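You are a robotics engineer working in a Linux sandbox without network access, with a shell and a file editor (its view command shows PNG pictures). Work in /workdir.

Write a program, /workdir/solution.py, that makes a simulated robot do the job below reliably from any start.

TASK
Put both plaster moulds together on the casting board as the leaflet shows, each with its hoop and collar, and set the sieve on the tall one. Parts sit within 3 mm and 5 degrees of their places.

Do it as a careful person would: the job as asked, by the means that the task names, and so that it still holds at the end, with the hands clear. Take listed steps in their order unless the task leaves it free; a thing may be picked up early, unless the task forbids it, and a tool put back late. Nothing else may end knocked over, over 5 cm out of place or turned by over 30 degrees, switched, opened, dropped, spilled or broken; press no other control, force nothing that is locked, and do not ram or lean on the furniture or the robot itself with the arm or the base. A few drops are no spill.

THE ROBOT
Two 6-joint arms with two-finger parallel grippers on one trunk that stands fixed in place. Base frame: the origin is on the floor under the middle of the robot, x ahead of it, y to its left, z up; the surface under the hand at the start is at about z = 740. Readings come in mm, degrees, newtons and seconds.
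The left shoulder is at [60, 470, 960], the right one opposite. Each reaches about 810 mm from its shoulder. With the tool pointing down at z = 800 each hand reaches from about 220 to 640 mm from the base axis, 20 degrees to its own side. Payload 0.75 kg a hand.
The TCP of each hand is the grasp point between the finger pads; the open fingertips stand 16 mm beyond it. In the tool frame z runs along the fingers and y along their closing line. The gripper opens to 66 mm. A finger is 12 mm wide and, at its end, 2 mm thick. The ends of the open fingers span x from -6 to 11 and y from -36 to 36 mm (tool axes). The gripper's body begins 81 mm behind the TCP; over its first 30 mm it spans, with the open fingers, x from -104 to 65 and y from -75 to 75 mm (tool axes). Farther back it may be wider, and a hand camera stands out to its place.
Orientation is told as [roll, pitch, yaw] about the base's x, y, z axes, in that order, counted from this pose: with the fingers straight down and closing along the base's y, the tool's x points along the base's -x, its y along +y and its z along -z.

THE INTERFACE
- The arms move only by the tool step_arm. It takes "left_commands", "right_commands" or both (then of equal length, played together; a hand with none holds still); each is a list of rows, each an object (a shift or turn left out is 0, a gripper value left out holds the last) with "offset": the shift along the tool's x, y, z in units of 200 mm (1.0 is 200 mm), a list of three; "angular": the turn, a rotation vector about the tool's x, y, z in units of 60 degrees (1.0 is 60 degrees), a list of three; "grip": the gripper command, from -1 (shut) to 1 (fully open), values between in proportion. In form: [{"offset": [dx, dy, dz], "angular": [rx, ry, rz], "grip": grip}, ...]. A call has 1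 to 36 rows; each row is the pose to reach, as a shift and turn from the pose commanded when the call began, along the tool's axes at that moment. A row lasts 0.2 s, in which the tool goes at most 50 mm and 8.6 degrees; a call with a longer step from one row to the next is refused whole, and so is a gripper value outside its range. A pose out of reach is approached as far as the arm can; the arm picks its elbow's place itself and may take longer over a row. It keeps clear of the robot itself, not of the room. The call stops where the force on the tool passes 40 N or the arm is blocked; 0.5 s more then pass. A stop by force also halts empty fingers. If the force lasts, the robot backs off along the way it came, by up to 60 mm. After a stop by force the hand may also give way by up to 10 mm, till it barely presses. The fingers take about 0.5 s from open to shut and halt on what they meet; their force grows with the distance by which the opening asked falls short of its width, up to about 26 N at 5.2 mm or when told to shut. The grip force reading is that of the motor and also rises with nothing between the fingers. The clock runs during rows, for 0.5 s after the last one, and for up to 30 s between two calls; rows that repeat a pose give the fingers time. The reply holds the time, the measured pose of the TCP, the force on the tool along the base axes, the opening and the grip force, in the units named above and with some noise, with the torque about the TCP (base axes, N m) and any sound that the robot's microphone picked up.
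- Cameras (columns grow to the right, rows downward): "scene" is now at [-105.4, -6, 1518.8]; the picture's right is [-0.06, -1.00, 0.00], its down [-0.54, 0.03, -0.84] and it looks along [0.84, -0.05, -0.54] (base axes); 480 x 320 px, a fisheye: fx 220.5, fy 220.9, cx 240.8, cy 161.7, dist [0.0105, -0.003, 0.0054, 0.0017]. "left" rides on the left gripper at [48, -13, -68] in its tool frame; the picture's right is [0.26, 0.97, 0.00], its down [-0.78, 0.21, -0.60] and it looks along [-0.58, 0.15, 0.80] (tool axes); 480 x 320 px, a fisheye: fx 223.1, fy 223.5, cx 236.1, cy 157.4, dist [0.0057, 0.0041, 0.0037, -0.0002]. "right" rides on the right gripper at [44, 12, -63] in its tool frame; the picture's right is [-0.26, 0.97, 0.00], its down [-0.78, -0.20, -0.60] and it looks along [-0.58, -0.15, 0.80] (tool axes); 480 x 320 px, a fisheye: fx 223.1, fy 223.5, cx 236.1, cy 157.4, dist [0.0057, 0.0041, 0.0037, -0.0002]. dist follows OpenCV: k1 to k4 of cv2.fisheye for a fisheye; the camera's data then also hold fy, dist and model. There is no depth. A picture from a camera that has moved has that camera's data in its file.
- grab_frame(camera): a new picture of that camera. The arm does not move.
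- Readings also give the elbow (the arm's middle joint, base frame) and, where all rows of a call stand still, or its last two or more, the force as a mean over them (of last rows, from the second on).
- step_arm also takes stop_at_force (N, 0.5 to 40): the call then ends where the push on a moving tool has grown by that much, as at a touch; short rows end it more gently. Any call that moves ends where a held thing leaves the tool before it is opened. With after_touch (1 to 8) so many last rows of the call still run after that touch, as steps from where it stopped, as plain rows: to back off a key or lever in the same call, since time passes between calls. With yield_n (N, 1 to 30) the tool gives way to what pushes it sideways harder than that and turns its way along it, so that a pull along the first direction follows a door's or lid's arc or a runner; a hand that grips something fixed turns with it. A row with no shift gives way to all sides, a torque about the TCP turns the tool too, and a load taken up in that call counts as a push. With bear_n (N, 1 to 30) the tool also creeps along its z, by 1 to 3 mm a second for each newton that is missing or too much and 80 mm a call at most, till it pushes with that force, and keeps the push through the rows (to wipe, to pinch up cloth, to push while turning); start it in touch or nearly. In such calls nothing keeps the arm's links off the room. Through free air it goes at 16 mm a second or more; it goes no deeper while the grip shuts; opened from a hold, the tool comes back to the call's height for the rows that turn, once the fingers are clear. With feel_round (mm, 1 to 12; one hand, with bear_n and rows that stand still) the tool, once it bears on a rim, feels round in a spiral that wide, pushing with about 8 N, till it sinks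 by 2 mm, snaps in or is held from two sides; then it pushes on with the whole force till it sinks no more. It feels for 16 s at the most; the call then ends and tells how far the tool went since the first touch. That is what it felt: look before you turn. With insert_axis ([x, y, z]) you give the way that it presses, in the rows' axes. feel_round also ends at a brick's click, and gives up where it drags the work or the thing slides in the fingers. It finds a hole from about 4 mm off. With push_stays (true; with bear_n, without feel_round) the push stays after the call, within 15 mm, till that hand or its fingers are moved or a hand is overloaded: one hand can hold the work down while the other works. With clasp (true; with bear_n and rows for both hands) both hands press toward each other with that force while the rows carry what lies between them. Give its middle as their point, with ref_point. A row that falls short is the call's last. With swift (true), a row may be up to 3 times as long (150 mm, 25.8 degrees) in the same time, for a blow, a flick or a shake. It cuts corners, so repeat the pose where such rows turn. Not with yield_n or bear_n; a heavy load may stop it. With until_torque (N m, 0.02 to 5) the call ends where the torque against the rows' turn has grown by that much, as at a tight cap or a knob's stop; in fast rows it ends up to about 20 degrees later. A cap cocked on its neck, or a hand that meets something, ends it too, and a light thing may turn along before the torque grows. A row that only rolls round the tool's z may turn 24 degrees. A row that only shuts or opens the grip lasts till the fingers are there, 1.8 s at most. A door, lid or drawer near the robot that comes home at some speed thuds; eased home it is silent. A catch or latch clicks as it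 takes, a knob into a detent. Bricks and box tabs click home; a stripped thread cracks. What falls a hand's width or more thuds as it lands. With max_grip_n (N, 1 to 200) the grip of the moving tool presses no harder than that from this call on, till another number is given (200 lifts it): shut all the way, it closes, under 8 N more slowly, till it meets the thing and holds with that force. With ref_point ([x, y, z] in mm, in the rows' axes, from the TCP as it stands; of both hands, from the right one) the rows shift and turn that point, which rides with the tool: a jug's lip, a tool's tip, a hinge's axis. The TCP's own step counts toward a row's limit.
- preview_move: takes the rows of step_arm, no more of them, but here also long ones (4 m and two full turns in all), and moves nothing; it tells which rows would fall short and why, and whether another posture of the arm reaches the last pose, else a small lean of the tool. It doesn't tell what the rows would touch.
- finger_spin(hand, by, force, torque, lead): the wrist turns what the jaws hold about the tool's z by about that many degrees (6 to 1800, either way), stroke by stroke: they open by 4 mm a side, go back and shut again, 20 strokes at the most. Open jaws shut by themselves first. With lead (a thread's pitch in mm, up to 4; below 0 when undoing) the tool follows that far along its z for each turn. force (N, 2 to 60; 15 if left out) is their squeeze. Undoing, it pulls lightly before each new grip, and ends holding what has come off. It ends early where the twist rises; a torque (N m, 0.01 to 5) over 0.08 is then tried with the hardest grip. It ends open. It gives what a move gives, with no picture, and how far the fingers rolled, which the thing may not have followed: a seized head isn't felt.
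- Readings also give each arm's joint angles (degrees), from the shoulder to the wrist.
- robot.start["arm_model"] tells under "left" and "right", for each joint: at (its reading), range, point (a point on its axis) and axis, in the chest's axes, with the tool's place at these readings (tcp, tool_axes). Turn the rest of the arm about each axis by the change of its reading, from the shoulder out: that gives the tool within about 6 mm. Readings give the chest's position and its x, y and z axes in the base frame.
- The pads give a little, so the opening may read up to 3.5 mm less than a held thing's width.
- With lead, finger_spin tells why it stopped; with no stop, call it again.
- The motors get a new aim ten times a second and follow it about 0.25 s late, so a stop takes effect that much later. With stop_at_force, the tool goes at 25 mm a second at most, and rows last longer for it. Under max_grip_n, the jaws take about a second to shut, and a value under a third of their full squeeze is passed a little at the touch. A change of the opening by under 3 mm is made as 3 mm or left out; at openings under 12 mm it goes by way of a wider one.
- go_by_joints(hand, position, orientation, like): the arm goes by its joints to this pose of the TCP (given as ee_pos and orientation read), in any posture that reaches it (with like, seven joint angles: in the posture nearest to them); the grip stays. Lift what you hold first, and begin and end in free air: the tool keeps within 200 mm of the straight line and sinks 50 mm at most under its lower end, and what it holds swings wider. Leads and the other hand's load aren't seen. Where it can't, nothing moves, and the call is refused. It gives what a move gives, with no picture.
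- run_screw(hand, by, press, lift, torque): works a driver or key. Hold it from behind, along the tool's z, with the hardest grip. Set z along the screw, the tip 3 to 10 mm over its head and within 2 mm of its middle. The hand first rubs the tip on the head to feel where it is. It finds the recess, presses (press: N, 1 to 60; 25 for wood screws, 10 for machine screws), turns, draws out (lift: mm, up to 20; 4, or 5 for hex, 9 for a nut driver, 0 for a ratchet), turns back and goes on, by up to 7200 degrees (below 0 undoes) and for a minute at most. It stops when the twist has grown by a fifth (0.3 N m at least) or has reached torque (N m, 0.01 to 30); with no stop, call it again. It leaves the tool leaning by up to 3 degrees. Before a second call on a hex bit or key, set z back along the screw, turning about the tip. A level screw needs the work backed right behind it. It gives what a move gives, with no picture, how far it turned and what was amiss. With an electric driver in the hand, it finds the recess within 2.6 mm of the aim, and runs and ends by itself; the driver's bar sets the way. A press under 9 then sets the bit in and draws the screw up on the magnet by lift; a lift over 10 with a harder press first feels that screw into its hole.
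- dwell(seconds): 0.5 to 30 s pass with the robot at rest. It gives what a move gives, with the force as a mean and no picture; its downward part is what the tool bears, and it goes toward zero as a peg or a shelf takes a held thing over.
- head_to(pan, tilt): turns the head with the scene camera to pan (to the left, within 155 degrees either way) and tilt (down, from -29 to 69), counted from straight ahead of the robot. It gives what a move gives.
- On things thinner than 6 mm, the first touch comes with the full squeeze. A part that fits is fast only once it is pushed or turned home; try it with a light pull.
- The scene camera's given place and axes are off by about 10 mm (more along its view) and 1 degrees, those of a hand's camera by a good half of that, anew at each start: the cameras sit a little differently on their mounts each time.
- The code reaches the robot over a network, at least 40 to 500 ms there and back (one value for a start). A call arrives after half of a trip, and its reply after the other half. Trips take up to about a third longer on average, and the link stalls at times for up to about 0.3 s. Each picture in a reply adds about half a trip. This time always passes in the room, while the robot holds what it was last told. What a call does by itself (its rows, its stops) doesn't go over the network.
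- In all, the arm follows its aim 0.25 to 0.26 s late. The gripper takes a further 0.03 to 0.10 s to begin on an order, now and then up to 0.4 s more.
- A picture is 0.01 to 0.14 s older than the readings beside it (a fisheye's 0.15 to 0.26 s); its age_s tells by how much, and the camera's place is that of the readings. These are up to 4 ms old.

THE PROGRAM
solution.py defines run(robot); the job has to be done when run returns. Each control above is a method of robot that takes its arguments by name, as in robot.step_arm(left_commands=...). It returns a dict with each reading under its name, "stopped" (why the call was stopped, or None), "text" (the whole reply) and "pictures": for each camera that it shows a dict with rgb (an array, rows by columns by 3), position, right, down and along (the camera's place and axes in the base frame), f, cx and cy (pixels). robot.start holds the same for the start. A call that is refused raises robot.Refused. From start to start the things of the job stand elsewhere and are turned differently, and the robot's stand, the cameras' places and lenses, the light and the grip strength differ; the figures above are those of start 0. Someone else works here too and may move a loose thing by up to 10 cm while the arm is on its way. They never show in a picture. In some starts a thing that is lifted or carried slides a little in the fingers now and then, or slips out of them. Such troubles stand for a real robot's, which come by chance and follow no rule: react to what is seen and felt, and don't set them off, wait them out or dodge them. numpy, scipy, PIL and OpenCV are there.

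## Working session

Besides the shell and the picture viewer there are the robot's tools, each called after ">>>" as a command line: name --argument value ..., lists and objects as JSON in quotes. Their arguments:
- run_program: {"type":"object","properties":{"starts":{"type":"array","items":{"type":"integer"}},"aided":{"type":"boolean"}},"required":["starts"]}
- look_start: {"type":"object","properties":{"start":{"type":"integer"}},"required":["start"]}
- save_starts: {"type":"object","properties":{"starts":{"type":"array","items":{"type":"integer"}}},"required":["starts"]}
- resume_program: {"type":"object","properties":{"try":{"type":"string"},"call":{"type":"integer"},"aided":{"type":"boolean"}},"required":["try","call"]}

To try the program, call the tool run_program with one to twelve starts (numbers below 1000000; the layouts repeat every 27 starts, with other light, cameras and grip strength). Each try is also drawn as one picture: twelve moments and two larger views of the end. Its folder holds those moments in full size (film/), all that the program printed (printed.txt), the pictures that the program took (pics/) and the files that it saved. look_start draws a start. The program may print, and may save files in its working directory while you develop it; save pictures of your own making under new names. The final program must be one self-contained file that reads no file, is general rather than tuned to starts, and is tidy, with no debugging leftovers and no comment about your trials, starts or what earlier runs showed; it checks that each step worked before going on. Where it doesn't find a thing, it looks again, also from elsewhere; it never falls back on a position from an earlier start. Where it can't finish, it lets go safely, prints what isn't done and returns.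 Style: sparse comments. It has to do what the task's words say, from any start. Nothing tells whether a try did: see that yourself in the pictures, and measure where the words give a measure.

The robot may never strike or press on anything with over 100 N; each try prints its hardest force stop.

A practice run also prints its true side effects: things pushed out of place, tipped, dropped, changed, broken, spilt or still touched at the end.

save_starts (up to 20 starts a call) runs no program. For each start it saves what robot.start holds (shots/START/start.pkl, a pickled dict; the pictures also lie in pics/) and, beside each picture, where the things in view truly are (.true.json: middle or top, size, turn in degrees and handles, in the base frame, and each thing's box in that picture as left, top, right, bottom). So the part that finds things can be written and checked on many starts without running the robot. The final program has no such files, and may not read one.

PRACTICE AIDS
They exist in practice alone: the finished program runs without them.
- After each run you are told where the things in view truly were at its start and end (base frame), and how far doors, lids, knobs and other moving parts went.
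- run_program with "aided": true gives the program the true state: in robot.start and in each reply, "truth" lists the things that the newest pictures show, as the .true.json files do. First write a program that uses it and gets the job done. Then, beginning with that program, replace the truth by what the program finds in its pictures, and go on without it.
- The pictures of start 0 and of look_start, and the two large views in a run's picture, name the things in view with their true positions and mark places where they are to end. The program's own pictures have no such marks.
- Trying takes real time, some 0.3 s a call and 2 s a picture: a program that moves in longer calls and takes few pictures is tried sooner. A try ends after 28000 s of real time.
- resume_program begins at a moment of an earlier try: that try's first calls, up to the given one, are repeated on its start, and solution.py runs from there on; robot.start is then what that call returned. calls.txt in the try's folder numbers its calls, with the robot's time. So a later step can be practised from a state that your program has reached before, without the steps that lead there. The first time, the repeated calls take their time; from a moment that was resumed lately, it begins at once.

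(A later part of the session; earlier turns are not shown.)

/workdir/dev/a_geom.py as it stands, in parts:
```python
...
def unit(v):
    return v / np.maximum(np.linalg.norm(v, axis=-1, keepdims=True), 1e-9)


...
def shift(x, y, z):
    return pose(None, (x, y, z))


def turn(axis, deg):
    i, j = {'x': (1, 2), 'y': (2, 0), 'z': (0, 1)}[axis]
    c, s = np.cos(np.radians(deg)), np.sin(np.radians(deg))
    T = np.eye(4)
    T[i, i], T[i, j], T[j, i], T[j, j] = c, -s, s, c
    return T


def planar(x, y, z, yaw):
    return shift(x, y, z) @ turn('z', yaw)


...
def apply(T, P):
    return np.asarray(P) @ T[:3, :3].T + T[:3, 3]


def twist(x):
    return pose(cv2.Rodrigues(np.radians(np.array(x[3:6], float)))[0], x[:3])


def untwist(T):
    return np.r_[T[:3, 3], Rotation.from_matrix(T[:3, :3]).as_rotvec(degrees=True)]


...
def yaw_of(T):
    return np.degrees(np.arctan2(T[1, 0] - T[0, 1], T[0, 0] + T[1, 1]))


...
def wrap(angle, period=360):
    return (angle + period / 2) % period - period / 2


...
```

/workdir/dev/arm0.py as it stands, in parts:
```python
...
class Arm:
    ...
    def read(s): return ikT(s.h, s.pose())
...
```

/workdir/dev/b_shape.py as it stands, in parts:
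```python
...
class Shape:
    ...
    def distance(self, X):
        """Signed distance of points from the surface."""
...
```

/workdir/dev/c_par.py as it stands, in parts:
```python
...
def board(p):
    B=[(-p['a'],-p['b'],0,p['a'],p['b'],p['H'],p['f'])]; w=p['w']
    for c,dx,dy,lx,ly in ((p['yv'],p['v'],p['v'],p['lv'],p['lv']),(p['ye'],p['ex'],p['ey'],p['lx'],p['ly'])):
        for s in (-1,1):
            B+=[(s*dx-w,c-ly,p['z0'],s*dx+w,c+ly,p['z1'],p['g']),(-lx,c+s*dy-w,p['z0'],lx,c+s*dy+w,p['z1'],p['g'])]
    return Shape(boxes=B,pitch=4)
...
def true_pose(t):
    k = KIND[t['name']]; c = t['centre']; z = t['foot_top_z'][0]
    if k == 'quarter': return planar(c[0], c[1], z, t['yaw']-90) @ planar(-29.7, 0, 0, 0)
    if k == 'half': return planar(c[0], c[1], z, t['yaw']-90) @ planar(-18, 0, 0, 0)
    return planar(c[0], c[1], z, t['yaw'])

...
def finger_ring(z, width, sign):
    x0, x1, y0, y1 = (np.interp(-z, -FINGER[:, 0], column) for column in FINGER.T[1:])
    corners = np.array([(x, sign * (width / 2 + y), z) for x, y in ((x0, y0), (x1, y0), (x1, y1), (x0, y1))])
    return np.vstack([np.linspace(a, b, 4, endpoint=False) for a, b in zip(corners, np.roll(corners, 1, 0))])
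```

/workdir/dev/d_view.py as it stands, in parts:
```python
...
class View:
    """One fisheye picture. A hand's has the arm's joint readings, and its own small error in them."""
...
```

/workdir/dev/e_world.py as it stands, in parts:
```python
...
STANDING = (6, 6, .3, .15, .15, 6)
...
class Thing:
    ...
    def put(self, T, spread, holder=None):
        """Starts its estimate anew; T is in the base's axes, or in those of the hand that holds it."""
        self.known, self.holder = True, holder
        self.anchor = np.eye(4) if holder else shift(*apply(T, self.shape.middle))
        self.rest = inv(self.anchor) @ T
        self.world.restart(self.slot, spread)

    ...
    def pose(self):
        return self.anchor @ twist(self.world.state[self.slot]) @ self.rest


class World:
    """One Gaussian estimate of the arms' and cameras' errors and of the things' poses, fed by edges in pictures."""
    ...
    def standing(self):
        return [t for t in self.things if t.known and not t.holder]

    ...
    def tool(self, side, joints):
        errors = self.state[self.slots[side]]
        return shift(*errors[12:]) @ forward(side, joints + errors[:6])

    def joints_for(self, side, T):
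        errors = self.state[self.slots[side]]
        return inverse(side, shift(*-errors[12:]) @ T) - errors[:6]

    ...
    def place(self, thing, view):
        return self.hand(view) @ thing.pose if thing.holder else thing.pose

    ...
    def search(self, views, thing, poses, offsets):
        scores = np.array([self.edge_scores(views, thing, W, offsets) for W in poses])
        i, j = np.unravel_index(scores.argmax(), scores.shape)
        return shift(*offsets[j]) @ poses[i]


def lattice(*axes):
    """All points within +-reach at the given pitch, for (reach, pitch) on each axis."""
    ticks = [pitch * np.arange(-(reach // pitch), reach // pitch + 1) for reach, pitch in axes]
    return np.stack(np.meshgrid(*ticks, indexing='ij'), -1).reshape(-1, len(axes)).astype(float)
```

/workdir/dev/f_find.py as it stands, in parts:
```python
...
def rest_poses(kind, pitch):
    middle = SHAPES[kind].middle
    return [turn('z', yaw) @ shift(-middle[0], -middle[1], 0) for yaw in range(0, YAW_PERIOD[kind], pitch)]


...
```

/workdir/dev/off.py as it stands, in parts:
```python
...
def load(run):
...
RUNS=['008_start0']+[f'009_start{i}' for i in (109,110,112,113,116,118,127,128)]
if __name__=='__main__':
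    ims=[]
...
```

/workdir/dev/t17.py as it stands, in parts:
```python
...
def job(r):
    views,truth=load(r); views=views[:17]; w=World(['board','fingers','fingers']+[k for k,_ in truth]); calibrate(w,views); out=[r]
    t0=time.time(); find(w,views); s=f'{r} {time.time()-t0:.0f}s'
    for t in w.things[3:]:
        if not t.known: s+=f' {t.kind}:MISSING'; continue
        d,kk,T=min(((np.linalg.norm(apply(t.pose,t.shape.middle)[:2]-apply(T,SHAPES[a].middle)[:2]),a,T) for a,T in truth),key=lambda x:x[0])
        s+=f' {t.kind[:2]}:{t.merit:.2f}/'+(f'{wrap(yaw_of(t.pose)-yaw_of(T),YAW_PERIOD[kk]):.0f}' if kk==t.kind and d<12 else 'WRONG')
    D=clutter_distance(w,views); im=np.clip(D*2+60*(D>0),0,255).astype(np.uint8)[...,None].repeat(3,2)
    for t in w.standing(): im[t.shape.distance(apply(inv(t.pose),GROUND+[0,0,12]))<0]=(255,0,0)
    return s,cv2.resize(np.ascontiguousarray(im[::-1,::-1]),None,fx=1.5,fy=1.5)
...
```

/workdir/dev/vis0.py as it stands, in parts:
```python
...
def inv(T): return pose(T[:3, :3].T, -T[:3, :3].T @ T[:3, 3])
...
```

```bash
cd /workdir/dev; cat base0.py | head -60; python3 - <<'E'
import pickle
D=pickle.load(open('../runs/010_start127/log.pkl','rb'))
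print(D['log'][3]['last']['text'])
print(D['start']['truth'][:2])
E
sed -n 1,40p ex2.py; ls ../runs/005_start0/pics | head -70 | tr '\n' ' '
```

```text
import pickle, time
import numpy as np
from scipy.spatial.transform import Rotation as Rot

R0 = np.diag([-1.0, 1.0, -1.0])
def ori2R(o):
    return Rot.from_euler('xyz', o, degrees=True).as_matrix() @ R0
def R2ori(R):
    return Rot.from_matrix(R @ R0).as_euler('xyz', degrees=True)

class Rig:
    def __init__(s, robot):
        s.r = robot; s.last = robot.start; s.log = []
        s.cmd = {h: (np.array(s.last[h+'_ee_pos'], float), ori2R(s.last[h+'_orientation'])) for h in ('left', 'right')}
    def pose(s, h):
        return np.array(s.last[h+'_ee_pos'], float), ori2R(s.last[h+'_orientation'])
    def move(s, h, p, R, grip=None, step=40, astep=8, hold=0, **kw):
        p = np.array(p, float)
        while True:
            p0, Rc = s.cmd[h]
            d = Rc.T @ (p - p0); w = Rot.from_matrix(Rc.T @ R).as_rotvec(degrees=True)
            n = int(max(1, np.ceil(np.linalg.norm(d)/step), np.ceil(np.linalg.norm(w)/astep)))
            m = min(n, 36 - hold)
            rows = [dict(offset=list(d*(i+1)/n/200), angular=list(w*(i+1)/n/60)) for i in range(m)]
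            rows += [dict(rows[-1]) for _ in range(hold)]
            if grip is not None:
                for r in rows: r['grip'] = grip
            s.last = s.r.step_arm(**{h+'_commands': rows}, **kw)
            s.cmd[h] = (p0 + Rc @ d*m/n, Rc @ Rot.from_rotvec(w*m/n, degrees=True).as_matrix())
            if s.last['stopped']:
                print('STOP', s.last['text'])
                s.cmd[h] = s.pose(h)
                return s.last
            if m == n: break
        return s.last
    def snap(s, cam, tag=''):
        r = s.r.grab_frame(camera=cam)
        s.log.append(dict(tag=tag, cam=cam, reply={k: v for k, v in r.items()}, last={k: v for k, v in s.last.items() if k != 'pictures'}, cmd=dict(s.cmd)))
        return r
    def save(s, name='log.pkl'):
        pickle.dump(dict(start=s.r.start, log=s.log), open(name, 'wb'))

def Rz(a): return Rot.from_euler('z', a, degrees=True).as_matrix()
def Ry(a): return Rot.from_euler('y', a, degrees=True).as_matrix()
def Rx(a): return Rot.from_euler('x', a, degrees=True).as_matrix()
SH = {'left': np.array([60., 470, 960]), 'right': np.array([60., -470, 960])}
def ik(h, p, R):
    w = p - R[:, 2]*199.7 - SH[h]
    d = np.linalg.norm(w); L1, L2 = 305.8, 300.
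    if d > L1+L2-4: return None
    az = np.degrees(np.arctan2(w[1], w[0]))
    el = np.degrees(np.arctan2(w[2], np.hypot(w[0], w[1])))
    q2 = 90 - el - np.degrees(np.arccos((L1*L1+d*d-L2*L2)/(2*L1*d)))
    q3 = 180 - np.degrees(np.arccos((L1*L1+L2*L2-d*d)/(2*L1*L2)))
    M = (Rz(az) @ Ry(q2+q3)).T @ R
    a, b, c = Rot.from_matrix(M).as_euler('ZYZ', degrees=True)
    return np.array([az, q2, q3, a, b, c])
def ok(h, p, R):
    q = ik(h, p, R)
    return q is not None and -90 < q[1] < 79 and q[4] < 122 and q[4] > 12 and abs(q[3]) < 150 and abs(q[5]) < 165
time: 24.9
left_ee_pos: [498.0, 73.1, 951.9]
left_orientation: [18.6, 9.5, -158.0]
left_wrist_force: [-10.3, 9.3, -2.0]
left_mean force: [-10.49, 9.56, -2.63]
left_moment: [-0.1, -0.17, 0.03]
left_grip_width: 66.0
left_finger_force: 0.0
left_joint angles: [42.2, 35.2, 0.0, 60.9, -0.2, 63.0, -117.3]
left_elbow: [223.9, 320.9, 1171.1]
right_ee_pos: [261.7, -543.7, 998.8]
right_orientation: [0.0, 1.0, -19.9]
right_wrist_force: [2.2, -0.7, 0.3]
right_mean force: [3.25, -0.79, 0.2]
right_moment: [0.03, 0.06, -0.01]
right_grip_width: 66.0
right_finger_force: 0.0
right_joint angles: [-20.1, -25.7, 0.0, 126.7, 0.0, 79.9, -0.3]
right_elbow: [-12.0, -444.1, 1255.9]
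chest position: [0.1, -0.1, 959.7]
chest axes: [[1.0, 0.0, 0.0], [0.0, 1.0, 0.0], [0.0, 0.0, 1.0]]
head pan, tilt: [0.1, 49.9]
[{'name': 'vase mould foot', 'centre': [575.0, 240.0, 756.0], 'size': [118.0, 118.0, 32.0], 'yaw': -82.0, 'tilt': 0, 'foot_top_z': [740.0, 772.0]}, {'name': 'vase mould quarter', 'centre': [350.0, 411.0, 790.0], 'size': [69.0, 34.0, 100.0], 'yaw': 99.0, 'tilt': 0, 'foot_top_z': [740.0, 840.0]}]
def goto(g, h, p, R, zsafe=930):
    p0, Rc = g.cmd[h]
    if np.linalg.norm((p0-p)[:2]) > 30 or np.linalg.norm(Rot.from_matrix(Rc.T@R).as_rotvec(degrees=True)) > 10:
        g.move(h, [p0[0], p0[1], max(p0[2], zsafe)], Rc)
        g.move(h, [p[0], p[1], max(p[2], zsafe)], R)
    return g.move(h, p, R, step=25, hold=2)

def run(robot):
    g = Rig(robot)
    T = {}
    for t in robot.start['truth']:
        if 'mould' in t['name'] or 'hoop' in t['name'] or 'sieve' in t['name']:
            T.setdefault(tuple(t['centre']), t)
    T = list(T.values())
    T.append(dict(name='board', centre=[470, 130, 750], size=[1,1,10]))
    T.append(dict(name='board', centre=[470, 0, 750], size=[1,1,10]))
    print(len(T))
    g.move('right', [300, -450, 1000], toolR(0, 0))
    for h in ('left', 'right'):
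        for t in T:
            c = np.array(t['centre'], float)
            if (c[1] > -5) != (h == 'left'): continue
            az0 = np.degrees(np.arctan2(*(c - SH[h])[[1, 0]]))
            top = c[2] + t['size'][2]/2
            big = max(t['size']) > 99
            for daz, tilt, spin in ((0, -15, 0), (0, 0, 0), (0, 10, 90), (0, 10, -90), (0, 35, 0), (60, 35, 0), (-60, 35, 0)):
                R = toolR(az0+daz, tilt, spin)
                for D in ((55 if big else 35), 70, 85, 100):
                    tgt = np.array([c[0], c[1], top-10 if tilt < 20 else c[2]])
                    p = tgt - R @ np.array([8 if tilt<20 else 0, 0, D + (25 if tilt > 20 else 0)])
                    near = max([u['centre'][2]+u['size'][2]/2 for u in T if np.linalg.norm(np.array(u['centre'][:2])-p[:2]) < 110]+[745])
                    if p[2] > near + 32 and ok(h, p, R) and ok(h, np.array([p[0], p[1], max(p[2], 930)]), R): break
                else:
                    continue
                r = goto(g, h, p, R)
                g.snap(h, t['name']+' %d' % T.index(t))
                print(t['name'], daz, tilt, spin, (np.array(r[h+'_ee_pos'])-p).round(1), Rot.from_matrix(ori2R(r[h+'_orientation'])@R.T).as_rotvec(degrees=True).round(1))
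        goto(g, h, SH[h]+[240, 0, 40], toolR(0, 0))
    g.save()
000_left.json 000_left.png 000_right.json 000_right.png 000_scene.json 000_scene.png 006_left.json 006_left.png 011_left.json 011_left.png 016_left.json 016_left.png 021_left.json 021_left.png 026_left.json 026_left.png 031_left.json 031_left.png 036_left.json 036_left.png 041_left.json 041_left.png 046_left.json 046_left.png 051_left.json 051_left.png 056_left.json 056_left.png 061_left.json 061_left.png 066_left.json 066_left.png 070_left.json 070_left.png 075_left.json 075_left.png 081_left.json 081_left.png 086_left.json 086_left.png 091_left.json 091_left.png 096_left.json 096_left.png 101_left.json 101_left.png 106_left.json 106_left.png 110_left.json 110_left.png 115_left.json 115_left.png 120_left.json 120_left.png 124_left.json 124_left.png 129_left.json 129_left.png 133_left.json 133_left.png 138_left.json 138_left.png 143_left.json 143_left.png 147_left.json 147_left.png 152_left.json 152_left.png 156_left.json 156_left.png 
```

```bash
cd /workdir/dev; cat > g_plan.py <<'E'
from f_find import *
import functools
import itertools


# ------------------------------------------------------------------ grasps

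def block(*sides):
    ticks = [np.linspace(a, b, int((b - a) / 17) + 2) for a, b in sides]
    X = np.stack(np.meshgrid(*ticks), -1).reshape(-1, 3)
    return X[((X == X.min(0)) | (X == X.max(0))).any(1)]


PALM = np.vstack([block((-40, 26), (-76, 76), (-125, -72)), block((-104, -40), (-45, 45), (-125, -81)),
                  block((24, 68), (-30, 30), (-125, -48)), block((-35, 35), (-35, 35), (-235, -125))])
PAD = np.array([(x, np.interp(-z, -FINGER[:, 0], FINGER[:, 3]), z) for z in np.arange(16, -45, -2.0)
                for x in np.linspace(*(np.interp(-z, -FINGER[:, 0], FINGER[:, k]) for k in (1, 2)), 7)])

# Radius and height of the point between the pads, lowest height of the fingertips, bearings about the part's axis.
HOLDS = dict(vfoot=(0, 24, 17.2, [a + b for a in (0, 90, 180, 270) for b in (-18, -9, 0, 9, 18)]),
             efoot=(0, 24, 17.5, [a + b for a in (90, 270) for b in range(-45, 46, 15)]),
             quarter=(29, 86, 77, range(-21, 22, 7)), half=(25.5, 48, 39, range(-60, 61, 15)),
             rhoop=(61, 8, 2.5, (0, 180)), bhoop=(49, 8, 2.5, (0, 180)), vcollar=(29, 18, 9, range(0, 360, 15)),
             ecollar=(0, 15, 8, range(0, 360, 15)), sieve=(0, 24, 15, range(0, 360, 15)))


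@functools.cache
def finger_points(width):
    return np.vstack([finger_ring(z, width, sign) for sign in (-1, 1) for z in (16, 11, 6, 0, -7, -15, -25, -35, -45, -55, -70)])


def hand_points(width):
    return np.vstack([finger_points(round(width)), PALM])


class Grasp:
    """The tool's pose in a part's axes, the jaws' width on it, their opening before and after, and the way back out."""

    def __init__(self, T, width, opening, back, cost):
        self.pose, self.width, self.opening, self.back, self.cost = T, width, opening, back, cost


def close_jaws(shape, T):
    """Where along the tool's y the two pads meet the shape."""
    reach, stops = np.arange(0, 34, .25), []
    for sign in (-1, 1):
        X = apply(T, PAD * [1, sign, 1]) + sign * reach[:, None, None] * T[:3, 1]
        free = np.flatnonzero((shape.distance(X) > 0).all(1))
        stops.append(sign * reach[free[0]] if len(free) else np.nan)
    return stops


def fit_grasp(shape, T, cost):
    """Centres the jaws on the shape and opens them as far as leaves the most room."""
    low, high = close_jaws(shape, T)
    if not 4 < high - low < 61:
        return None
    T, width = T @ shift(0, (low + high) / 2, 0), high - low
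    room = {opening: shape.distance(apply(T, hand_points(opening))).min() for opening in np.minimum(width + np.arange(20, 5, -2), 66)}
    opening = max(room, key=lambda opening: room[opening] + .05 * opening)
    gaps = shape.distance(apply(T, hand_points(opening)) - np.arange(0, 90, 3)[:, None, None] * T[:3, 2])
    tips = np.isin(hand_points(opening)[:, 2], 16)
    heights = apply(T, hand_points(opening)[tips])[:, 2].min() - np.arange(0, 90, 3) * T[2, 2]
    out = np.flatnonzero((heights > shape.high[2] + 6) | (gaps.min(1) > 16))
    if gaps.min() < 1.2 or shape.distance(apply(T, PALM)).min() < 8 or not len(out):
        return None
    return Grasp(T, width, opening, 3 * out[0], cost + 3 * np.exp(-gaps.min() / 1.5))


@functools.cache
def grasps(kind):
    shape, (radius, height, floor, bearings), found = SHAPES[kind], HOLDS[kind], []
    across = turn('z', 0 if 'hoop' in kind else 90)
    for flip, lean in itertools.product((0, 180) if radius else (0,), range(-50, 51, 5)):
        R = across @ turn('z', flip) @ DOWN @ turn('y', lean)
        tip = apply(R, [(FINGER[0, 1], 0, 16), (FINGER[0, 2], 0, 16)])
        depth = (floor - height + np.ptp(tip[:, 2]) / 2) / R[2, 2]
        options = [fit_grasp(shape, turn('z', bearings[len(bearings) // 2] * (kind != 'vcollar')) @ shift(radius, 0, height)
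                             @ shift(*(depth * R[:3, 2] - tip.mean(0) + aside * unit(R[:3, 0] * [1, 1, 0]))) @ R, (lean / 28) ** 2)
                   for aside in (range(-6, 7, 2) if kind in ('quarter', 'half', 'vcollar') else (0,))]
        best = min(filter(None, options), key=lambda g: g.width, default=None)
        for bearing in bearings if best else ():
            T = turn('z', bearing - bearings[len(bearings) // 2] * (kind != 'vcollar')) @ best.pose
            off_middle = bearing / max(bearings) if shape.span < 3 else 0
            found.append(Grasp(T, best.width, best.opening, best.back, best.cost + .5 * off_middle ** 2))
    return found
E
cat > t20.py <<'E'
from g_plan import *
np.set_printoptions(suppress=True,linewidth=220,precision=1)
for k in HOLDS:
    t=time.time(); G=grasps(k); n=len(HOLDS[k][3]); print(k,len(G),round(time.time()-t,1))
    for g in G[n//2::n][:21:2]:
        T=g.pose; print('    lean %4.0f w %.1f open %.1f back %d cost %.2f'%(np.degrees(np.arcsin(T[2,0])),g.width,g.opening,g.back,g.cost),apply(T,[1.25,0,16]))
E
python3 t20.py
```

```text
vfoot 400 0.1
    lean  -45 w 44.0 open 64.0 back 24 cost 3.37 [-0.8 -2.6 21.3]
    lean  -35 w 44.0 open 64.0 back 24 cost 2.35 [-0.8 -2.3 20.5]
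    lean  -25 w 44.0 open 64.0 back 24 cost 1.59 [-0.6 -1.9 19.6]
    lean  -15 w 44.0 open 64.0 back 24 cost 1.08 [-0.4 -1.4 18.7]
    lean   -5 w 44.0 open 64.0 back 21 cost 0.82 [-0.2 -0.5 17.7]
    lean    5 w 44.0 open 64.0 back 21 cost 0.82 [ 0.2  0.5 17.7]
    lean   15 w 44.0 open 64.0 back 24 cost 1.08 [ 0.4  1.4 18.7]
    lean   25 w 44.0 open 64.0 back 24 cost 1.59 [ 0.6  1.9 19.6]
    lean   35 w 44.0 open 64.0 back 24 cost 2.35 [ 0.8  2.3 20.5]
    lean   45 w 44.0 open 64.0 back 24 cost 3.37 [ 0.8  2.6 21.3]
efoot 294 0.1
    lean  -50 w 28.0 open 48.0 back 33 cost 3.98 [ 1.8 -1.8 21.9]
    lean  -40 w 28.0 open 48.0 back 27 cost 2.83 [ 1.7 -1.7 21.2]
    lean  -30 w 28.0 open 48.0 back 24 cost 1.94 [ 1.5 -1.5 20.4]
    lean  -20 w 28.0 open 48.0 back 24 cost 1.30 [ 1.2 -1.2 19.5]
    lean  -10 w 28.0 open 48.0 back 21 cost 0.92 [ 0.7 -0.7 18.5]
    lean   -0 w 28.0 open 48.0 back 21 cost 0.79 [ 0.  -0.  17.5]
    lean   10 w 28.0 open 48.0 back 21 cost 0.92 [-0.7  0.7 18.5]
    lean   20 w 28.0 open 48.0 back 24 cost 1.30 [-1.2  1.2 19.5]
    lean   30 w 28.0 open 48.0 back 24 cost 1.94 [-1.5  1.5 20.4]
    lean   40 w 28.0 open 48.0 back 27 cost 2.83 [-1.7  1.7 21.2]
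    lean   50 w 28.0 open 46.0 back 33 cost 3.98 [-1.8  1.8 21.9]
quarter 294 0.9
    lean  -50 w 33.2 open 53.2 back 33 cost 3.20 [28.1  3.5 81.4]
    lean  -40 w 33.2 open 53.2 back 33 cost 2.05 [28.1  4.5 80.7]
    lean  -30 w 33.5 open 53.5 back 36 cost 1.15 [27.8  9.5 79.9]
    lean  -20 w 33.0 open 53.0 back 33 cost 0.52 [28.2  2.6 79. ]
    lean  -10 w 32.8 open 52.8 back 30 cost 0.14 [28.4  1.4 78. ]
    lean   -0 w 33.0 open 53.0 back 30 cost 0.01 [28.2  0.  77. ]
    lean   10 w 33.5 open 53.5 back 30 cost 0.13 [28.   4.6 78. ]
    lean   20 w 33.2 open 53.2 back 33 cost 0.52 [28.1 -0.6 79. ]
    lean   30 w 33.5 open 53.5 back 30 cost 1.16 [28.   0.5 79.9]
    lean   40 w 33.5 open 53.5 back 30 cost 2.05 [28.  -0.5 80.7]
    lean   50 w 33.2 open 53.2 back 33 cost 3.20 [28.1 -3.5 81.4]
half 378 1.0
    lean  -50 w 30.5 open 50.5 back 42 cost 3.20 [17.  11.5 43.4]
    lean  -40 w 20.0 open 40.0 back 36 cost 2.43 [22.2 10.5 42.7]
    lean  -30 w 17.2 open 37.2 back 33 cost 1.33 [24.1  5.5 41.9]
    lean  -20 w 16.0 open 36.0 back 30 cost 0.57 [24.8  2.6 41. ]
    lean  -10 w 15.8 open 35.8 back 30 cost 0.14 [24.9  1.4 40. ]
    lean   -0 w 15.5 open 35.5 back 27 cost 0.01 [25.  0. 39.]
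    lean   10 w 15.8 open 35.8 back 30 cost 0.18 [24.9 -1.4 40. ]
    lean   20 w 17.2 open 37.2 back 30 cost 0.60 [24.1 -4.6 41. ]
    lean   30 w 19.2 open 39.2 back 33 cost 1.97 [23.1 -7.5 41.9]
    lean   40 w 30.8 open 50.8 back 36 cost 2.05 [ 17.1 -10.5  42.7]
    lean   50 w 30.8 open 50.8 back 42 cost 3.19 [ 16.9 -11.5  43.4]
rhoop 72 0.2
    lean  -30 w 21.5 open 41.5 back 24 cost 1.60 [-62.5   0.    5.4]
    lean  -20 w 11.5 open 31.5 back 21 cost 0.82 [-62.3   0.    4.5]
    lean  -10 w 11.5 open 31.5 back 21 cost 0.21 [-61.8   0.    3.5]
    lean   -0 w 11.5 open 31.5 back 21 cost 0.02 [-61.    0.    2.5]
    lean   10 w 11.5 open 31.5 back 21 cost 0.14 [-60.2   0.    3.5]
    lean   20 w 11.5 open 31.5 back 21 cost 0.52 [-59.7   0.    4.5]
    lean   30 w 11.5 open 31.5 back 24 cost 1.16 [-59.5   0.    5.4]
    lean   40 w 11.5 open 31.5 back 27 cost 2.05 [-59.5   0.    6.2]
    lean   50 w 11.5 open 31.5 back 27 cost 3.19 [-59.7   0.    6.9]
    lean  -45 w 11.5 open 31.5 back 27 cost 2.59 [-59.6   0.    6.6]
    lean  -35 w 11.5 open 31.5 back 24 cost 1.57 [-59.5   0.    5.8]
bhoop 74 0.2
    lean  -30 w 20.0 open 40.0 back 24 cost 1.45 [-50.5   0.    5.4]
    lean  -20 w 11.5 open 31.5 back 21 cost 0.73 [-50.3   0.    4.5]
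    lean  -10 w 11.5 open 31.5 back 21 cost 0.19 [-49.8   0.    3.5]
    lean   -0 w 11.5 open 31.5 back 21 cost 0.02 [-49.    0.    2.5]
    lean   10 w 11.5 open 31.5 back 21 cost 0.13 [-48.2   0.    3.5]
    lean   20 w 11.5 open 31.5 back 21 cost 0.52 [-47.7   0.    4.5]
    lean   30 w 11.5 open 31.5 back 24 cost 1.16 [-47.5   0.    5.4]
    lean   40 w 11.5 open 31.5 back 27 cost 2.05 [-47.5   0.    6.2]
    lean   50 w 11.5 open 31.5 back 27 cost 3.19 [-47.7   0.    6.9]
    lean  -45 w 11.5 open 31.5 back 27 cost 2.59 [-47.6   0.    6.6]
    lean  -35 w 11.5 open 31.5 back 24 cost 1.57 [-47.5   0.    5.8]
vcollar 720 0.7
    lean  -40 w 29.2 open 39.2 back 36 cost 3.35 [-25.9  -8.5  12.7]
    lean  -30 w 27.8 open 39.8 back 33 cost 1.35 [-26.9  -5.5  11.9]
    lean  -20 w 26.2 open 44.2 back 30 cost 0.59 [-27.6  -2.6  11. ]
    lean  -10 w 25.8 open 45.8 back 30 cost 0.16 [-27.9  -1.4  10. ]
    lean   -0 w 25.5 open 45.5 back 30 cost 0.04 [-28.   0.   9.]
    lean   10 w 26.2 open 44.2 back 30 cost 0.22 [-27.6   1.4  10. ]
    lean   20 w 27.2 open 47.2 back 30 cost 0.65 [-27.1   4.6  11. ]
    lean   30 w 29.5 open 35.5 back 33 cost 1.86 [-26.    7.5  11.9]
    lean  -35 w 27.5 open 37.5 back 33 cost 2.17 [-27.    6.   12.3]
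    lean  -25 w 26.8 open 46.8 back 30 cost 0.98 [-27.4   3.1  11.4]
    lean  -15 w 25.8 open 45.8 back 30 cost 0.33 [-27.9   2.   10.5]
ecollar 144 0.0
    lean  -50 w 57.5 open 66.0 back 36 cost 3.34 [-0.  -3.1 12.4]
    lean   35 w 57.5 open 66.0 back 27 cost 1.71 [ 0.   2.6 11.3]
    lean   45 w 57.5 open 66.0 back 33 cost 2.73 [ 0.   2.9 12.1]
sieve 120 0.0
    lean  -50 w 59.0 open 66.0 back 39 cost 3.44 [-0.  -5.5 19.4]
    lean   40 w 59.0 open 66.0 back 33 cost 2.29 [ 0.   4.5 18.7]
    lean   50 w 59.0 open 66.0 back 39 cost 3.44 [ 0.   5.5 19.4]
```

```bash
cd /workdir/dev; python3 - <<'E'
s=open('g_plan.py').read()
s=s[:s.index("# Radius and height")]+'''# Radius and height of the point between the pads, lowest height of the fingertips, greatest width of the jaws,
# and bearings about the part's axis.
ROUND = range(0, 360, 15)
HOLDS = dict(vfoot=(0, 24, 17.2, 46, [a + b for a in ROUND[::6] for b in (-18, -9, 0, 9, 18)]),
             efoot=(0, 24, 17.5, 30, [a + b for a in (90, 270) for b in range(-45, 46, 15)]),
             quarter=(29, 86, 77, 36, range(-21, 22, 7)), half=(25.5, 48, 39, 20, range(-60, 61, 15)),
             rhoop=(61, 8, 2.5, 13, (0, 180)), bhoop=(49, 8, 2.5, 13, (0, 180)),
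             vcollar=(29, 18, 9, 31, ROUND), ecollar=(0, 15, 8, 61, ROUND), sieve=(0, 24, 15, 61, ROUND))


@functools.cache
def hand_points(width):
    heights = (16, 11, 6, 0, -7, -15, -25, -35, -45, -55, -70)
    return np.vstack([*(finger_ring(z, width, sign) for z in heights for sign in (-1, 1)), PALM])


class Grasp:
    """The tool's pose in a part's axes, the jaws' width on the part, and the length of the way back out."""

    def __init__(self, shape, T, width, cost):
        self.pose, self.width, self.cost = T, width, cost
        self.openings = sorted({min(round(width + more), 66) for more in (6, 9, 12, 16)})
        tips = apply(T, hand_points(66)[:32])[:, 2].min()
        self.back = np.clip((shape.high[2] + 6 - tips) / max(-T[2, 2], .1), 20, 45)


def close_jaws(shape, T):
    """The jaws' width on the shape, and the tool's pose once it is centred on it."""
    reach, stops = np.arange(0, 34, .5, np.float32), []
    for sign in (-1, 1):
        X = apply(T, PAD * [1, sign, 1]) + sign * reach[:, None, None] * T[:3, 1]
        gaps = shape.distance(X).min(1)
        free = np.flatnonzero(gaps > 0)
        stops.append(reach[free[0]] - gaps[free[0]] if len(free) else 99)
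    return sum(stops), T @ shift(0, (stops[1] - stops[0]) / 2, 0)


@functools.cache
def grasps(kind):
    shape, (radius, height, floor, widest, bearings), found = SHAPES[kind], HOLDS[kind], []
    sector, lug = shape.span < 3, 'hoop' in kind
    for flip, lean, bearing in itertools.product((0, 180) if radius else (0,), range(-50, 51, 5), bearings if sector else (0,)):
        R = turn('z', flip + 90 * (not lug)) @ DOWN @ turn('y', lean)
        tip = apply(R, [(FINGER[0, 1], 0, 16), (FINGER[0, 2], 0, 16)])
        offset = (floor - height + np.ptp(tip[:, 2]) / 2) / R[2, 2] * R[:3, 2] - tip.mean(0)
        options = [(*close_jaws(shape, turn('z', bearing) @ shift(radius, aside, height) @ shift(*offset) @ R), abs(aside))
                   for aside in (range(-6, 7, 2) if radius and not lug else (0,))]
        width, T, _ = min(options, key=lambda option: option[0] + .25 * option[2])
        if width < widest:
            cost = (lean / 28) ** 2 + .6 * (bearing / max(bearings)) ** 2
            found += [Grasp(shape, turn('z', more) @ T, width, cost) for more in ((0,) if sector else bearings)]
    return found


# ---------------------------------------------------------------- planning

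LIMITS = np.array([(-140, 140), (-60, 78), (14, 150), (-150, 150), (15, 122), (-168, 168)]).T
CLUTTER_TOP = TABLE + 290


def strain(q):
    """A cost that grows toward the joints' limits and is infinite beyond them."""
    margins = np.minimum(q - LIMITS[0], LIMITS[1] - q)
    return (np.exp(-margins / 8) * [2, 2, 7, 2, 3, 2]).sum() if (margins > 0).all() else np.inf


def straight(world, side, *poses, pitch=8):
    """Joint angles along straight lines between the poses, or None."""
    path = [world.joints_for(side, poses[0])]
    for A, B in zip(poses, poses[1:]):
        x = untwist(inv(A) @ B)
        n = int(max(np.linalg.norm(x[:3]) / pitch, np.linalg.norm(x[3:]) / 4)) + 1
        path += [world.joints_for(side, A @ twist(x * k / n)) for k in range(1, n + 1)]
    path = np.array(path)
    return path if (path > LIMITS[0]).all() and (path < LIMITS[1]).all() and abs(np.diff(path, axis=0)).max() < 30 else None


def clearance(world, poses, cloud, obstacles):
    """For each of the tool's poses, how near its cloud of points comes to the table, the clutter or an obstacle."""
    poses = np.array(poses, np.float32)
    X = cloud.astype(np.float32) @ poses[:, :3, :3].transpose(0, 2, 1) + poses[:, None, :3, 3]
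    i, j = (np.clip((X[..., k] - CORNER[k]) / CELL + .5, 0, CELLS[k] - 1).astype(int) for k in (0, 1))
    gaps = np.minimum(X[..., 2] - TABLE, np.maximum(world.clutter[i, j] - 8, X[..., 2] - CLUTTER_TOP))
    for shoulder in SHOULDER.values():
        gaps = np.minimum(gaps, np.maximum(np.hypot(X[..., 0] - shoulder[0], X[..., 1] - shoulder[1]) - 125, X[..., 2] - 1020))
    for shape, W in obstacles:
        corners = apply(W, shape.points)
        near = ((X > corners.min(0) - 30) & (X < corners.max(0) + 30)).all(-1)
        gaps[near] = np.minimum(gaps[near], shape.distance(apply(inv(W), X[near])))
    return np.minimum(gaps.min(1), 30)


def others(world, thing=None):
    return [(t.shape, t.pose) for t in world.standing() if t is not thing]


def load_points(thing, T, width):
    """The hand's points with those of the thing that it holds at T."""
    points = thing.shape.points
    return np.vstack([hand_points(round(width)), apply(T, points[::1 + len(points) // 300]), apply(T, thing.shape.solid[:80])])


def stance(world, side, thing, W, grasp):
    """Cost of coming in to this grasp on the thing at W, or going out of it, and the best opening for that."""
    T = W @ grasp.pose
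    ways = [T @ shift(0, 0, -s) for s in np.linspace(0, grasp.back, 5)]
    if straight(world, side, T, ways[-1], pitch=50) is None:
        return np.inf, None
    obstacles = [(thing.shape, W), *others(world, thing)]
    if clearance(world, ways[::4], PALM, obstacles).min() < 5:
        return np.inf, None
    room = {opening: clearance(world, ways, hand_points(opening)[:-len(PALM)], obstacles).min() for opening in grasp.openings}
    opening = max(room, key=lambda opening: room[opening] + .03 * opening)
    return (5 * np.exp(-room[opening] / 1.5) if room[opening] > .8 else np.inf), opening


def exits(world, side, T, cloud, obstacles, level, margin):
    """The best way from T to where the cloud is above the level and clear by the margin: aside if need be, then up."""
    lowest, best = apply(T, cloud)[:, 2].min() - TABLE, (np.inf, None)
    for distance in (0, 35, 80):
        for bearing in np.radians(np.arange(0, 360, 30)) if distance else (0,):
            aside = distance * np.array([np.cos(bearing), np.sin(bearing), .3])
            rise = max(level - lowest - aside[2], 0)
            steps = np.r_[np.arange(0, min(distance + rise, 24), 6), np.arange(24, distance + rise, 12), distance + rise]
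            poses = [shift(*aside * min(s / max(distance, 1), 1) + [0, 0, max(s - distance, 0)]) @ T for s in steps]
            if strain(world.joints_for(side, poses[-1])) == np.inf:
                continue
            gaps = clearance(world, poses, cloud, obstacles)
            if gaps[-1] >= margin and (gaps >= np.minimum(gaps[0] - .6 + .2 * steps, margin * .8)).all():
                legs = [straight(world, side, A, B, pitch=15) for A, B in ((T, shift(*aside) @ T), (shift(*aside) @ T, poses[-1]))]
                cost = np.exp(-gaps / 6).sum()
                if all(leg is not None for leg in legs) and cost < best[0]:
                    best = cost, [leg for leg, length in zip(legs, (distance, rise)) if length > 1]
        if best[1] is not None:
            break
    return best[1]


def crossing(world, side, corners, cloud, obstacles, margin):
    """Whether the joints can go evenly from corner to corner."""
    for a, b in zip(corners, corners[1:]):
        n = int((abs(b - a) * [1, 1, 1, .5, .5, .25]).max() / 1.3) + 2
        if clearance(world, [world.tool(side, q) for q in np.linspace(a, b, n)], cloud, obstacles).min() < margin:
            return False
    return True


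def route(world, side, start, end, cloud, obstacles, lowest=20):
    """Legs (paths of joint angles) from one pose of the tool to another, no higher than they have to be, or None."""
    if max(strain(world.joints_for(side, T)) for T in (start, end)) == np.inf:
        return None
    for margin in (14, 7, 2):
        out, into = None, None
        for level in range(lowest, 240, 30):
            out, into = (new if new is not None else old for old, new in
                         zip((out, into), (exits(world, side, T, cloud, obstacles, level, margin) for T in (start, end))))
            if out is not None and into is not None:
                a = out[-1][-1] if out else world.joints_for(side, start)
                b = into[-1][-1] if into else world.joints_for(side, end)
                for lift in (0, 6, 14) if level < 200 else (0, 6, 14, 25):
                    middle = (a + b) / 2 - [0, lift, 0, 0, 0, 0]
                    if crossing(world, side, (a, middle, b), cloud, obstacles, margin):
                        return [*out, np.array([a, middle, b]), *(leg[::-1] for leg in into[::-1])]
    return None
'''
open('g_plan.py','w').write(s)
E
cat > t20.py <<'E'
from g_plan import *
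np.set_printoptions(suppress=True,linewidth=220,precision=1)
for k in HOLDS:
    t=time.time(); G=grasps(k); print(k,len(G),round(time.time()-t,1))
E
python3 t20.py; ls ../shots/0 ../shots/0/pics; python3 -c "
import json;d=json.load(open('../shots/3/pics/000_scene.true.json'));print(type(d));print([(t['name'],t.get('centre')) for t in (d if isinstance(d,list) else d['things'])])"
```

```text
vfoot 420 0.0
efoot 294 0.0
quarter 286 1.7
half 298 2.1
rhoop 58 0.1
bhoop 58 0.1
vcollar 768 0.2
ecollar 504 0.0
sieve 504 0.0
../shots/0:
pics
start.pkl

../shots/0/pics:
000_left.json
000_left.png
000_left.true.json
000_right.json
000_right.png
000_right.true.json
000_scene.json
000_scene.png
000_scene.true.json
<class 'dict'>
[('vase mould foot', [566.0, 210.0, 756.0]), ('vase mould quarter', [305.0, 254.0, 790.0]), ('vase mould quarter', [360.0, 359.0, 790.0]), ('vase mould quarter', [300.0, -28.0, 790.0]), ('vase mould quarter', [381.0, 96.0, 790.0]), ('red hoop', [656.0, 412.0, 748.0]), ('vase mould collar', [426.0, 242.0, 755.0]), ('yellow slip sieve', [384.0, -322.0, 757.0]), ('egg cup mould foot', [522.0, -288.0, 756.0]), ('egg cup mould half', [305.0, -251.0, 770.0]), ('egg cup mould half', [300.0, -440.0, 770.0]), ('blue hoop', [526.0, -478.0, 748.0]), ('egg cup mould collar', [649.0, -457.0, 752.0])]
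```

```bash
cd /workdir/dev; cat > h_moves.py <<'E'
from g_plan import *
import heapq

LIFT = 16


def reach_cost(world, side, T, rise):
    return max(strain(world.joints_for(side, shift(0, 0, z) @ T)) for z in (0, rise))


class Move:
    """One arm's taking a thing from one pose to another with one grasp."""

    def __init__(self, side, thing, grasp, start, goal, cost):
        self.side, self.thing, self.grasp, self.start, self.goal, self.cost = side, thing, grasp, start, goal, cost


def plan_move(world, thing, start, lift, goals, entry, banned=()):
    """The cheapest move from start, out of which the thing rises by lift, to one of the goals, which it enters from above."""
    queue, order = [], itertools.count()
    stance_at = functools.cache(lambda side, k, grasp: stance(world, side, thing, [*goals, start][k], grasp))
    for side, grasp in itertools.product(SIDES, grasps(thing.kind)):
        taking = np.inf if (side, grasp) in banned else reach_cost(world, side, start @ grasp.pose, lift)
        for k, goal in enumerate(goals if taking < np.inf else ()):
            cost = grasp.cost + taking + reach_cost(world, side, goal @ grasp.pose, entry)
            if cost < np.inf:
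                a, b = (world.joints_for(side, W @ grasp.pose) for W in (start, goal))
                heapq.heappush(queue, (cost + abs(a - b)[3:].sum() / 200, next(order), False, side, grasp, k))
    tries = 0
    while queue and tries < 12:
        cost, _, checked, side, grasp, k = heapq.heappop(queue)
        if not checked:
            cost += stance_at(side, -1, grasp)[0]
            if cost < np.inf and stance_at(side, k, grasp)[0] < np.inf:
                heapq.heappush(queue, (cost + stance_at(side, k, grasp)[0], next(order), True, side, grasp, k))
            continue
        tries += 1
        cloud = load_points(thing, inv(grasp.pose), grasp.width)
        if route(world, side, shift(0, 0, lift) @ start @ grasp.pose, shift(0, 0, entry) @ goals[k] @ grasp.pose, cloud, others(world, thing)):
            return Move(side, thing, grasp, start, goals[k], cost)
    return None


def best_grasps(world, thing, poses, rise, count):
    options = [(grasp.cost + reach_cost(world, side, W @ grasp.pose, rise), side, grasp, W)
               for side, grasp, W in itertools.product(SIDES, grasps(thing.kind), poses)]
    options = sorted((option for option in options if option[0] < np.inf), key=lambda option: option[0])
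    checked = ((cost + stance(world, side, thing, W, grasp)[0], side, grasp) for cost, side, grasp, W in options)
    return list(itertools.islice((option for option in checked if option[0] < np.inf), count))


def free_spots(world, thing):
    """Upright poses for the thing on bare table, among where things have stood."""
    radius = np.linalg.norm((thing.shape.points - thing.shape.middle)[:, :2], axis=1).max()
    spots = GROUND[::9, ::9][world.clutter[::9, ::9] > radius + 70]
    spots = spots[[cv2.pointPolygonTest(world.field, tuple(p[:2]), True) > radius for p in spots]]
    for shape, W in others(world, thing):
        spots = spots[shape.distance(apply(inv(W), spots + [0, 0, 10])) > radius + 25]
    return [shift(*p) @ rest for p in spots for rest in rest_poses(thing.kind, 30)]


def plan_detour(world, thing, lift, goals, entry, banned=()):
    """A move to a spot on the table from which a second move, by either arm, gets the thing to a goal."""
    ends = best_grasps(world, thing, [thing.pose], lift, 24), best_grasps(world, thing, goals[:4], entry, 12)
    spots = free_spots(world, thing)
    costs = [sum(min((cost + strain(world.joints_for(side, W @ grasp.pose)) for cost, side, grasp in end), default=np.inf)
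                 for end in ends) + np.linalg.norm(W[:3, 3] - goals[0][:3, 3]) / 300 for W in spots]
    for k in np.argsort(costs)[:6]:
        first = costs[k] < np.inf and plan_move(world, thing, thing.pose, lift, [spots[k]], LIFT, banned)
        second = first and plan_move(world, thing, spots[k], LIFT, goals, entry)
        if second:
            first.cost += second.cost
            return first
    return None


# ----------------------------------------------------------- the assembly

class Place:
    """Where one part goes: on the axis of its supports, so high above the table and so turned on the board."""

    def __init__(self, label, kind, supports, height, yaw, entry, aside=0):
        self.label, self.kind, self.supports, self.height = label, kind, supports, height
        self.yaw, self.entry, self.aside = yaw, entry, aside
        self.thing = None

    def goals(self, world):
        under = [place.thing for place in self.supports] or [world.board]
        x, y, _ = np.mean([apply(t.pose, [0, self.aside, TABLE + self.height - t.pose[2, 3]]) for t in under], 0)
        yaw = yaw_of(world.board.pose)
        if under[0].kind.endswith('foot'):
            yaw += wrap(yaw_of(under[0].pose) - yaw, 90)
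        return [planar(x, y, TABLE + self.height, yaw + self.yaw + more) for more in range(0, 360, max(YAW_PERIOD[self.kind], 15))]


def leaflet():
    """The places, step by step."""
    vase = Place('vase foot', 'vfoot', [], 15, 0, 15, aside=70)
    egg = Place('egg cup foot', 'efoot', [], 15, 90, 15, aside=-80)
    halves = [Place('egg cup half', 'half', [egg], 30.3, yaw, 14) for yaw in (0, 180)]
    quarters = [Place('vase quarter', 'quarter', [vase], 30.2, yaw, 14) for yaw in (0, 270, 180, 90)]
    hoops = [Place('blue hoop', 'bhoop', halves, 60.1, 90, 37), Place('red hoop', 'rhoop', quarters, 88.2, 90, 49)]
    collars = [Place('egg cup collar', 'ecollar', halves, 84.2, 0, 13), Place('vase collar', 'vcollar', quarters, 123.9, 0, 13)]
    return [[vase, egg], halves + quarters, hoops, collars, [Place('sieve', 'sieve', collars[1:], 147.8, 0, 13)]]
E
cat > t21.py <<'E'
from off import *
from h_moves import *
from multiprocessing import Pool
def world_of(n):
    s=pickle.load(open(f'../shots/{n}/start.pkl','rb')); TT={}
    for c in ('scene','left','right'):
        for t in json.load(open(f'../shots/{n}/pics/000_{c}.true.json'))['things']:
            if t['name'] in KIND: TT[tuple(t['centre'])]=t
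    truth=[(KIND[t['name']],true_pose(t)) for t in TT.values()]
    w=World(['board']+[k for k,_ in truth]); v=View('scene',s['pictures']['scene']); b=w.board
    W=w.search([v],b,[planar(500,0,TABLE,0)],lattice((130,4),(160,4),(0,1)))
    b.put(planar(round((W[0,3]-25)/50)*50+25,round(W[1,3]/50)*50,TABLE,0),STANDING)
    for t,(k,T) in zip(w.things[1:],truth): t.put(T,STANDING)
    bx,by=b.pose[:2,3]; X,Y=GROUND[...,0]-bx,GROUND[...,1]-by
    w.clutter=ndimage.distance_transform_edt(~((X>205)&(abs(Y)<215)|(Y>690)|(Y<-660)))*CELL
    w.field=cv2.convexHull(np.vstack([apply(t.pose,t.shape.points)[:,:2] for t in w.standing()]).astype(np.float32))
    return w
def desc(w,m):
    T=m.goal@m.grasp.pose; return f'{m.side[0]}{np.degrees(np.arccos(-T[2,2])):.0f}/{m.cost:.1f}'
def job(n):
    w=world_of(n); t0=time.time(); s=f'{n:2d} {w.board.pose[:2,3]} {len(w.things)-1} '; used=set()
    for step in leaflet():
        for p in step:
            if any(not u.thing for u in p.supports): s+=' SKIP'; continue
            cand=[t for t in w.things if t.kind==p.kind and t not in used]; G=p.goals(w)
            if not cand: s+=' none'; continue
            M=[m for m in (plan_move(w,t,t.pose,LIFT,G,p.entry) for t in cand) if m]; m=min(M,key=lambda m:m.cost,default=None); s+=' '+p.kind[:2]+':'
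            if not m or m.cost>9:
                D=[d for d in (plan_detour(w,t,LIFT,G,p.entry) for t in cand[:1]) if d]
                if D and (not m or D[0].cost+2<m.cost):
                    d=D[0]; s+=f'[{m.cost if m else 99:.0f} via {d.side[0]}{d.goal[:2,3].round()}]'; d.thing.put(d.goal,STANDING); m=plan_move(w,d.thing,d.goal,LIFT,G,p.entry)
            if not m: s+='FAIL'; m=Move('x',cand[0],None,None,G[0],0)
            else: s+=desc(w,m)
            m.thing.put(m.goal,STANDING); p.thing=m.thing; used.add(m.thing)
    return s+f' {time.time()-t0:.0f}s'
if __name__=='__main__':
    for s in Pool(2).imap(job,[int(a) for a in sys.argv[1:]]): print(s,flush=True)
E
export OMP_NUM_THREADS=1 OPENBLAS_NUM_THREADS=1; timeout 550 python3 t21.py 0 1 2 3 4 5
```

```text
 0 [475.  50.] 13  vf:l5/3.2 ef:r20/4.2 ha:r15/1.6 ha:r10/1.9 qu:l10/0.7 qu:l10/0.7 qu:l0/0.9 qu:l5/1.1 bh:r5/2.1 rh:FAIL ec:r25/2.3 vc:l5/1.0 si:r45/6.1 30s
 1 [525.  50.] 13  vf:l10/3.7 ef:r20/5.6 ha:r20/3.0 ha:r20/2.5 qu:l20/1.6 qu:l15/1.4 qu:l10/1.3 qu:FAIL bh:FAIL rh:l10/2.3 ec:r20/2.1 vc:l10/1.2 si:[99 via r[380. -40.]]l15/1.1 24s
 2 [475.  50.] 13  vf:l5/3.3 ef:r15/4.2 ha:r20/2.6 ha:l25/2.9 qu:l10/1.3 qu:l10/1.4 qu:l5/0.6 qu:l5/0.9 bh:r10/1.8 rh:l5/1.3 ec:r15/1.4 vc:l5/0.7 si:r45/6.4 22s
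 3 [475. -50.] 13  vf:l20/4.1 ef:r5/3.2 ha:r5/1.5 ha:r5/1.6 qu:l25/2.7 qu:r25/1.9 qu:l15/1.1 qu:l10/1.9 bh:r0/1.7 rh:l10/2.5 ec:r15/0.8 vc:l15/1.6 si:r25/2.4 19s
 4 [525. -50.] 13  vf:l25/5.4 ef:r10/3.9 ha:r5/1.7 ha:r10/0.8 qu:l35/3.9 qu:l30/3.2 qu:l25/2.6 qu:l15/8.6 bh:r10/2.0 rh:l20/2.5 ec:r10/0.8 vc:l25/2.3 si:r40/4.2 16s
 5 [575.   0.] 13  vf:l25/5.0 ef:r30/6.1 ha:r25/2.6 ha:r20/2.3 qu:l35/3.6 qu:l30/3.4 qu:l30/2.6 qu:l25/3.4 bh:r25/5.4 rh:l30/4.4 ec:r20/2.7 vc:l25/2.5 si:r50/9.2 13s
```

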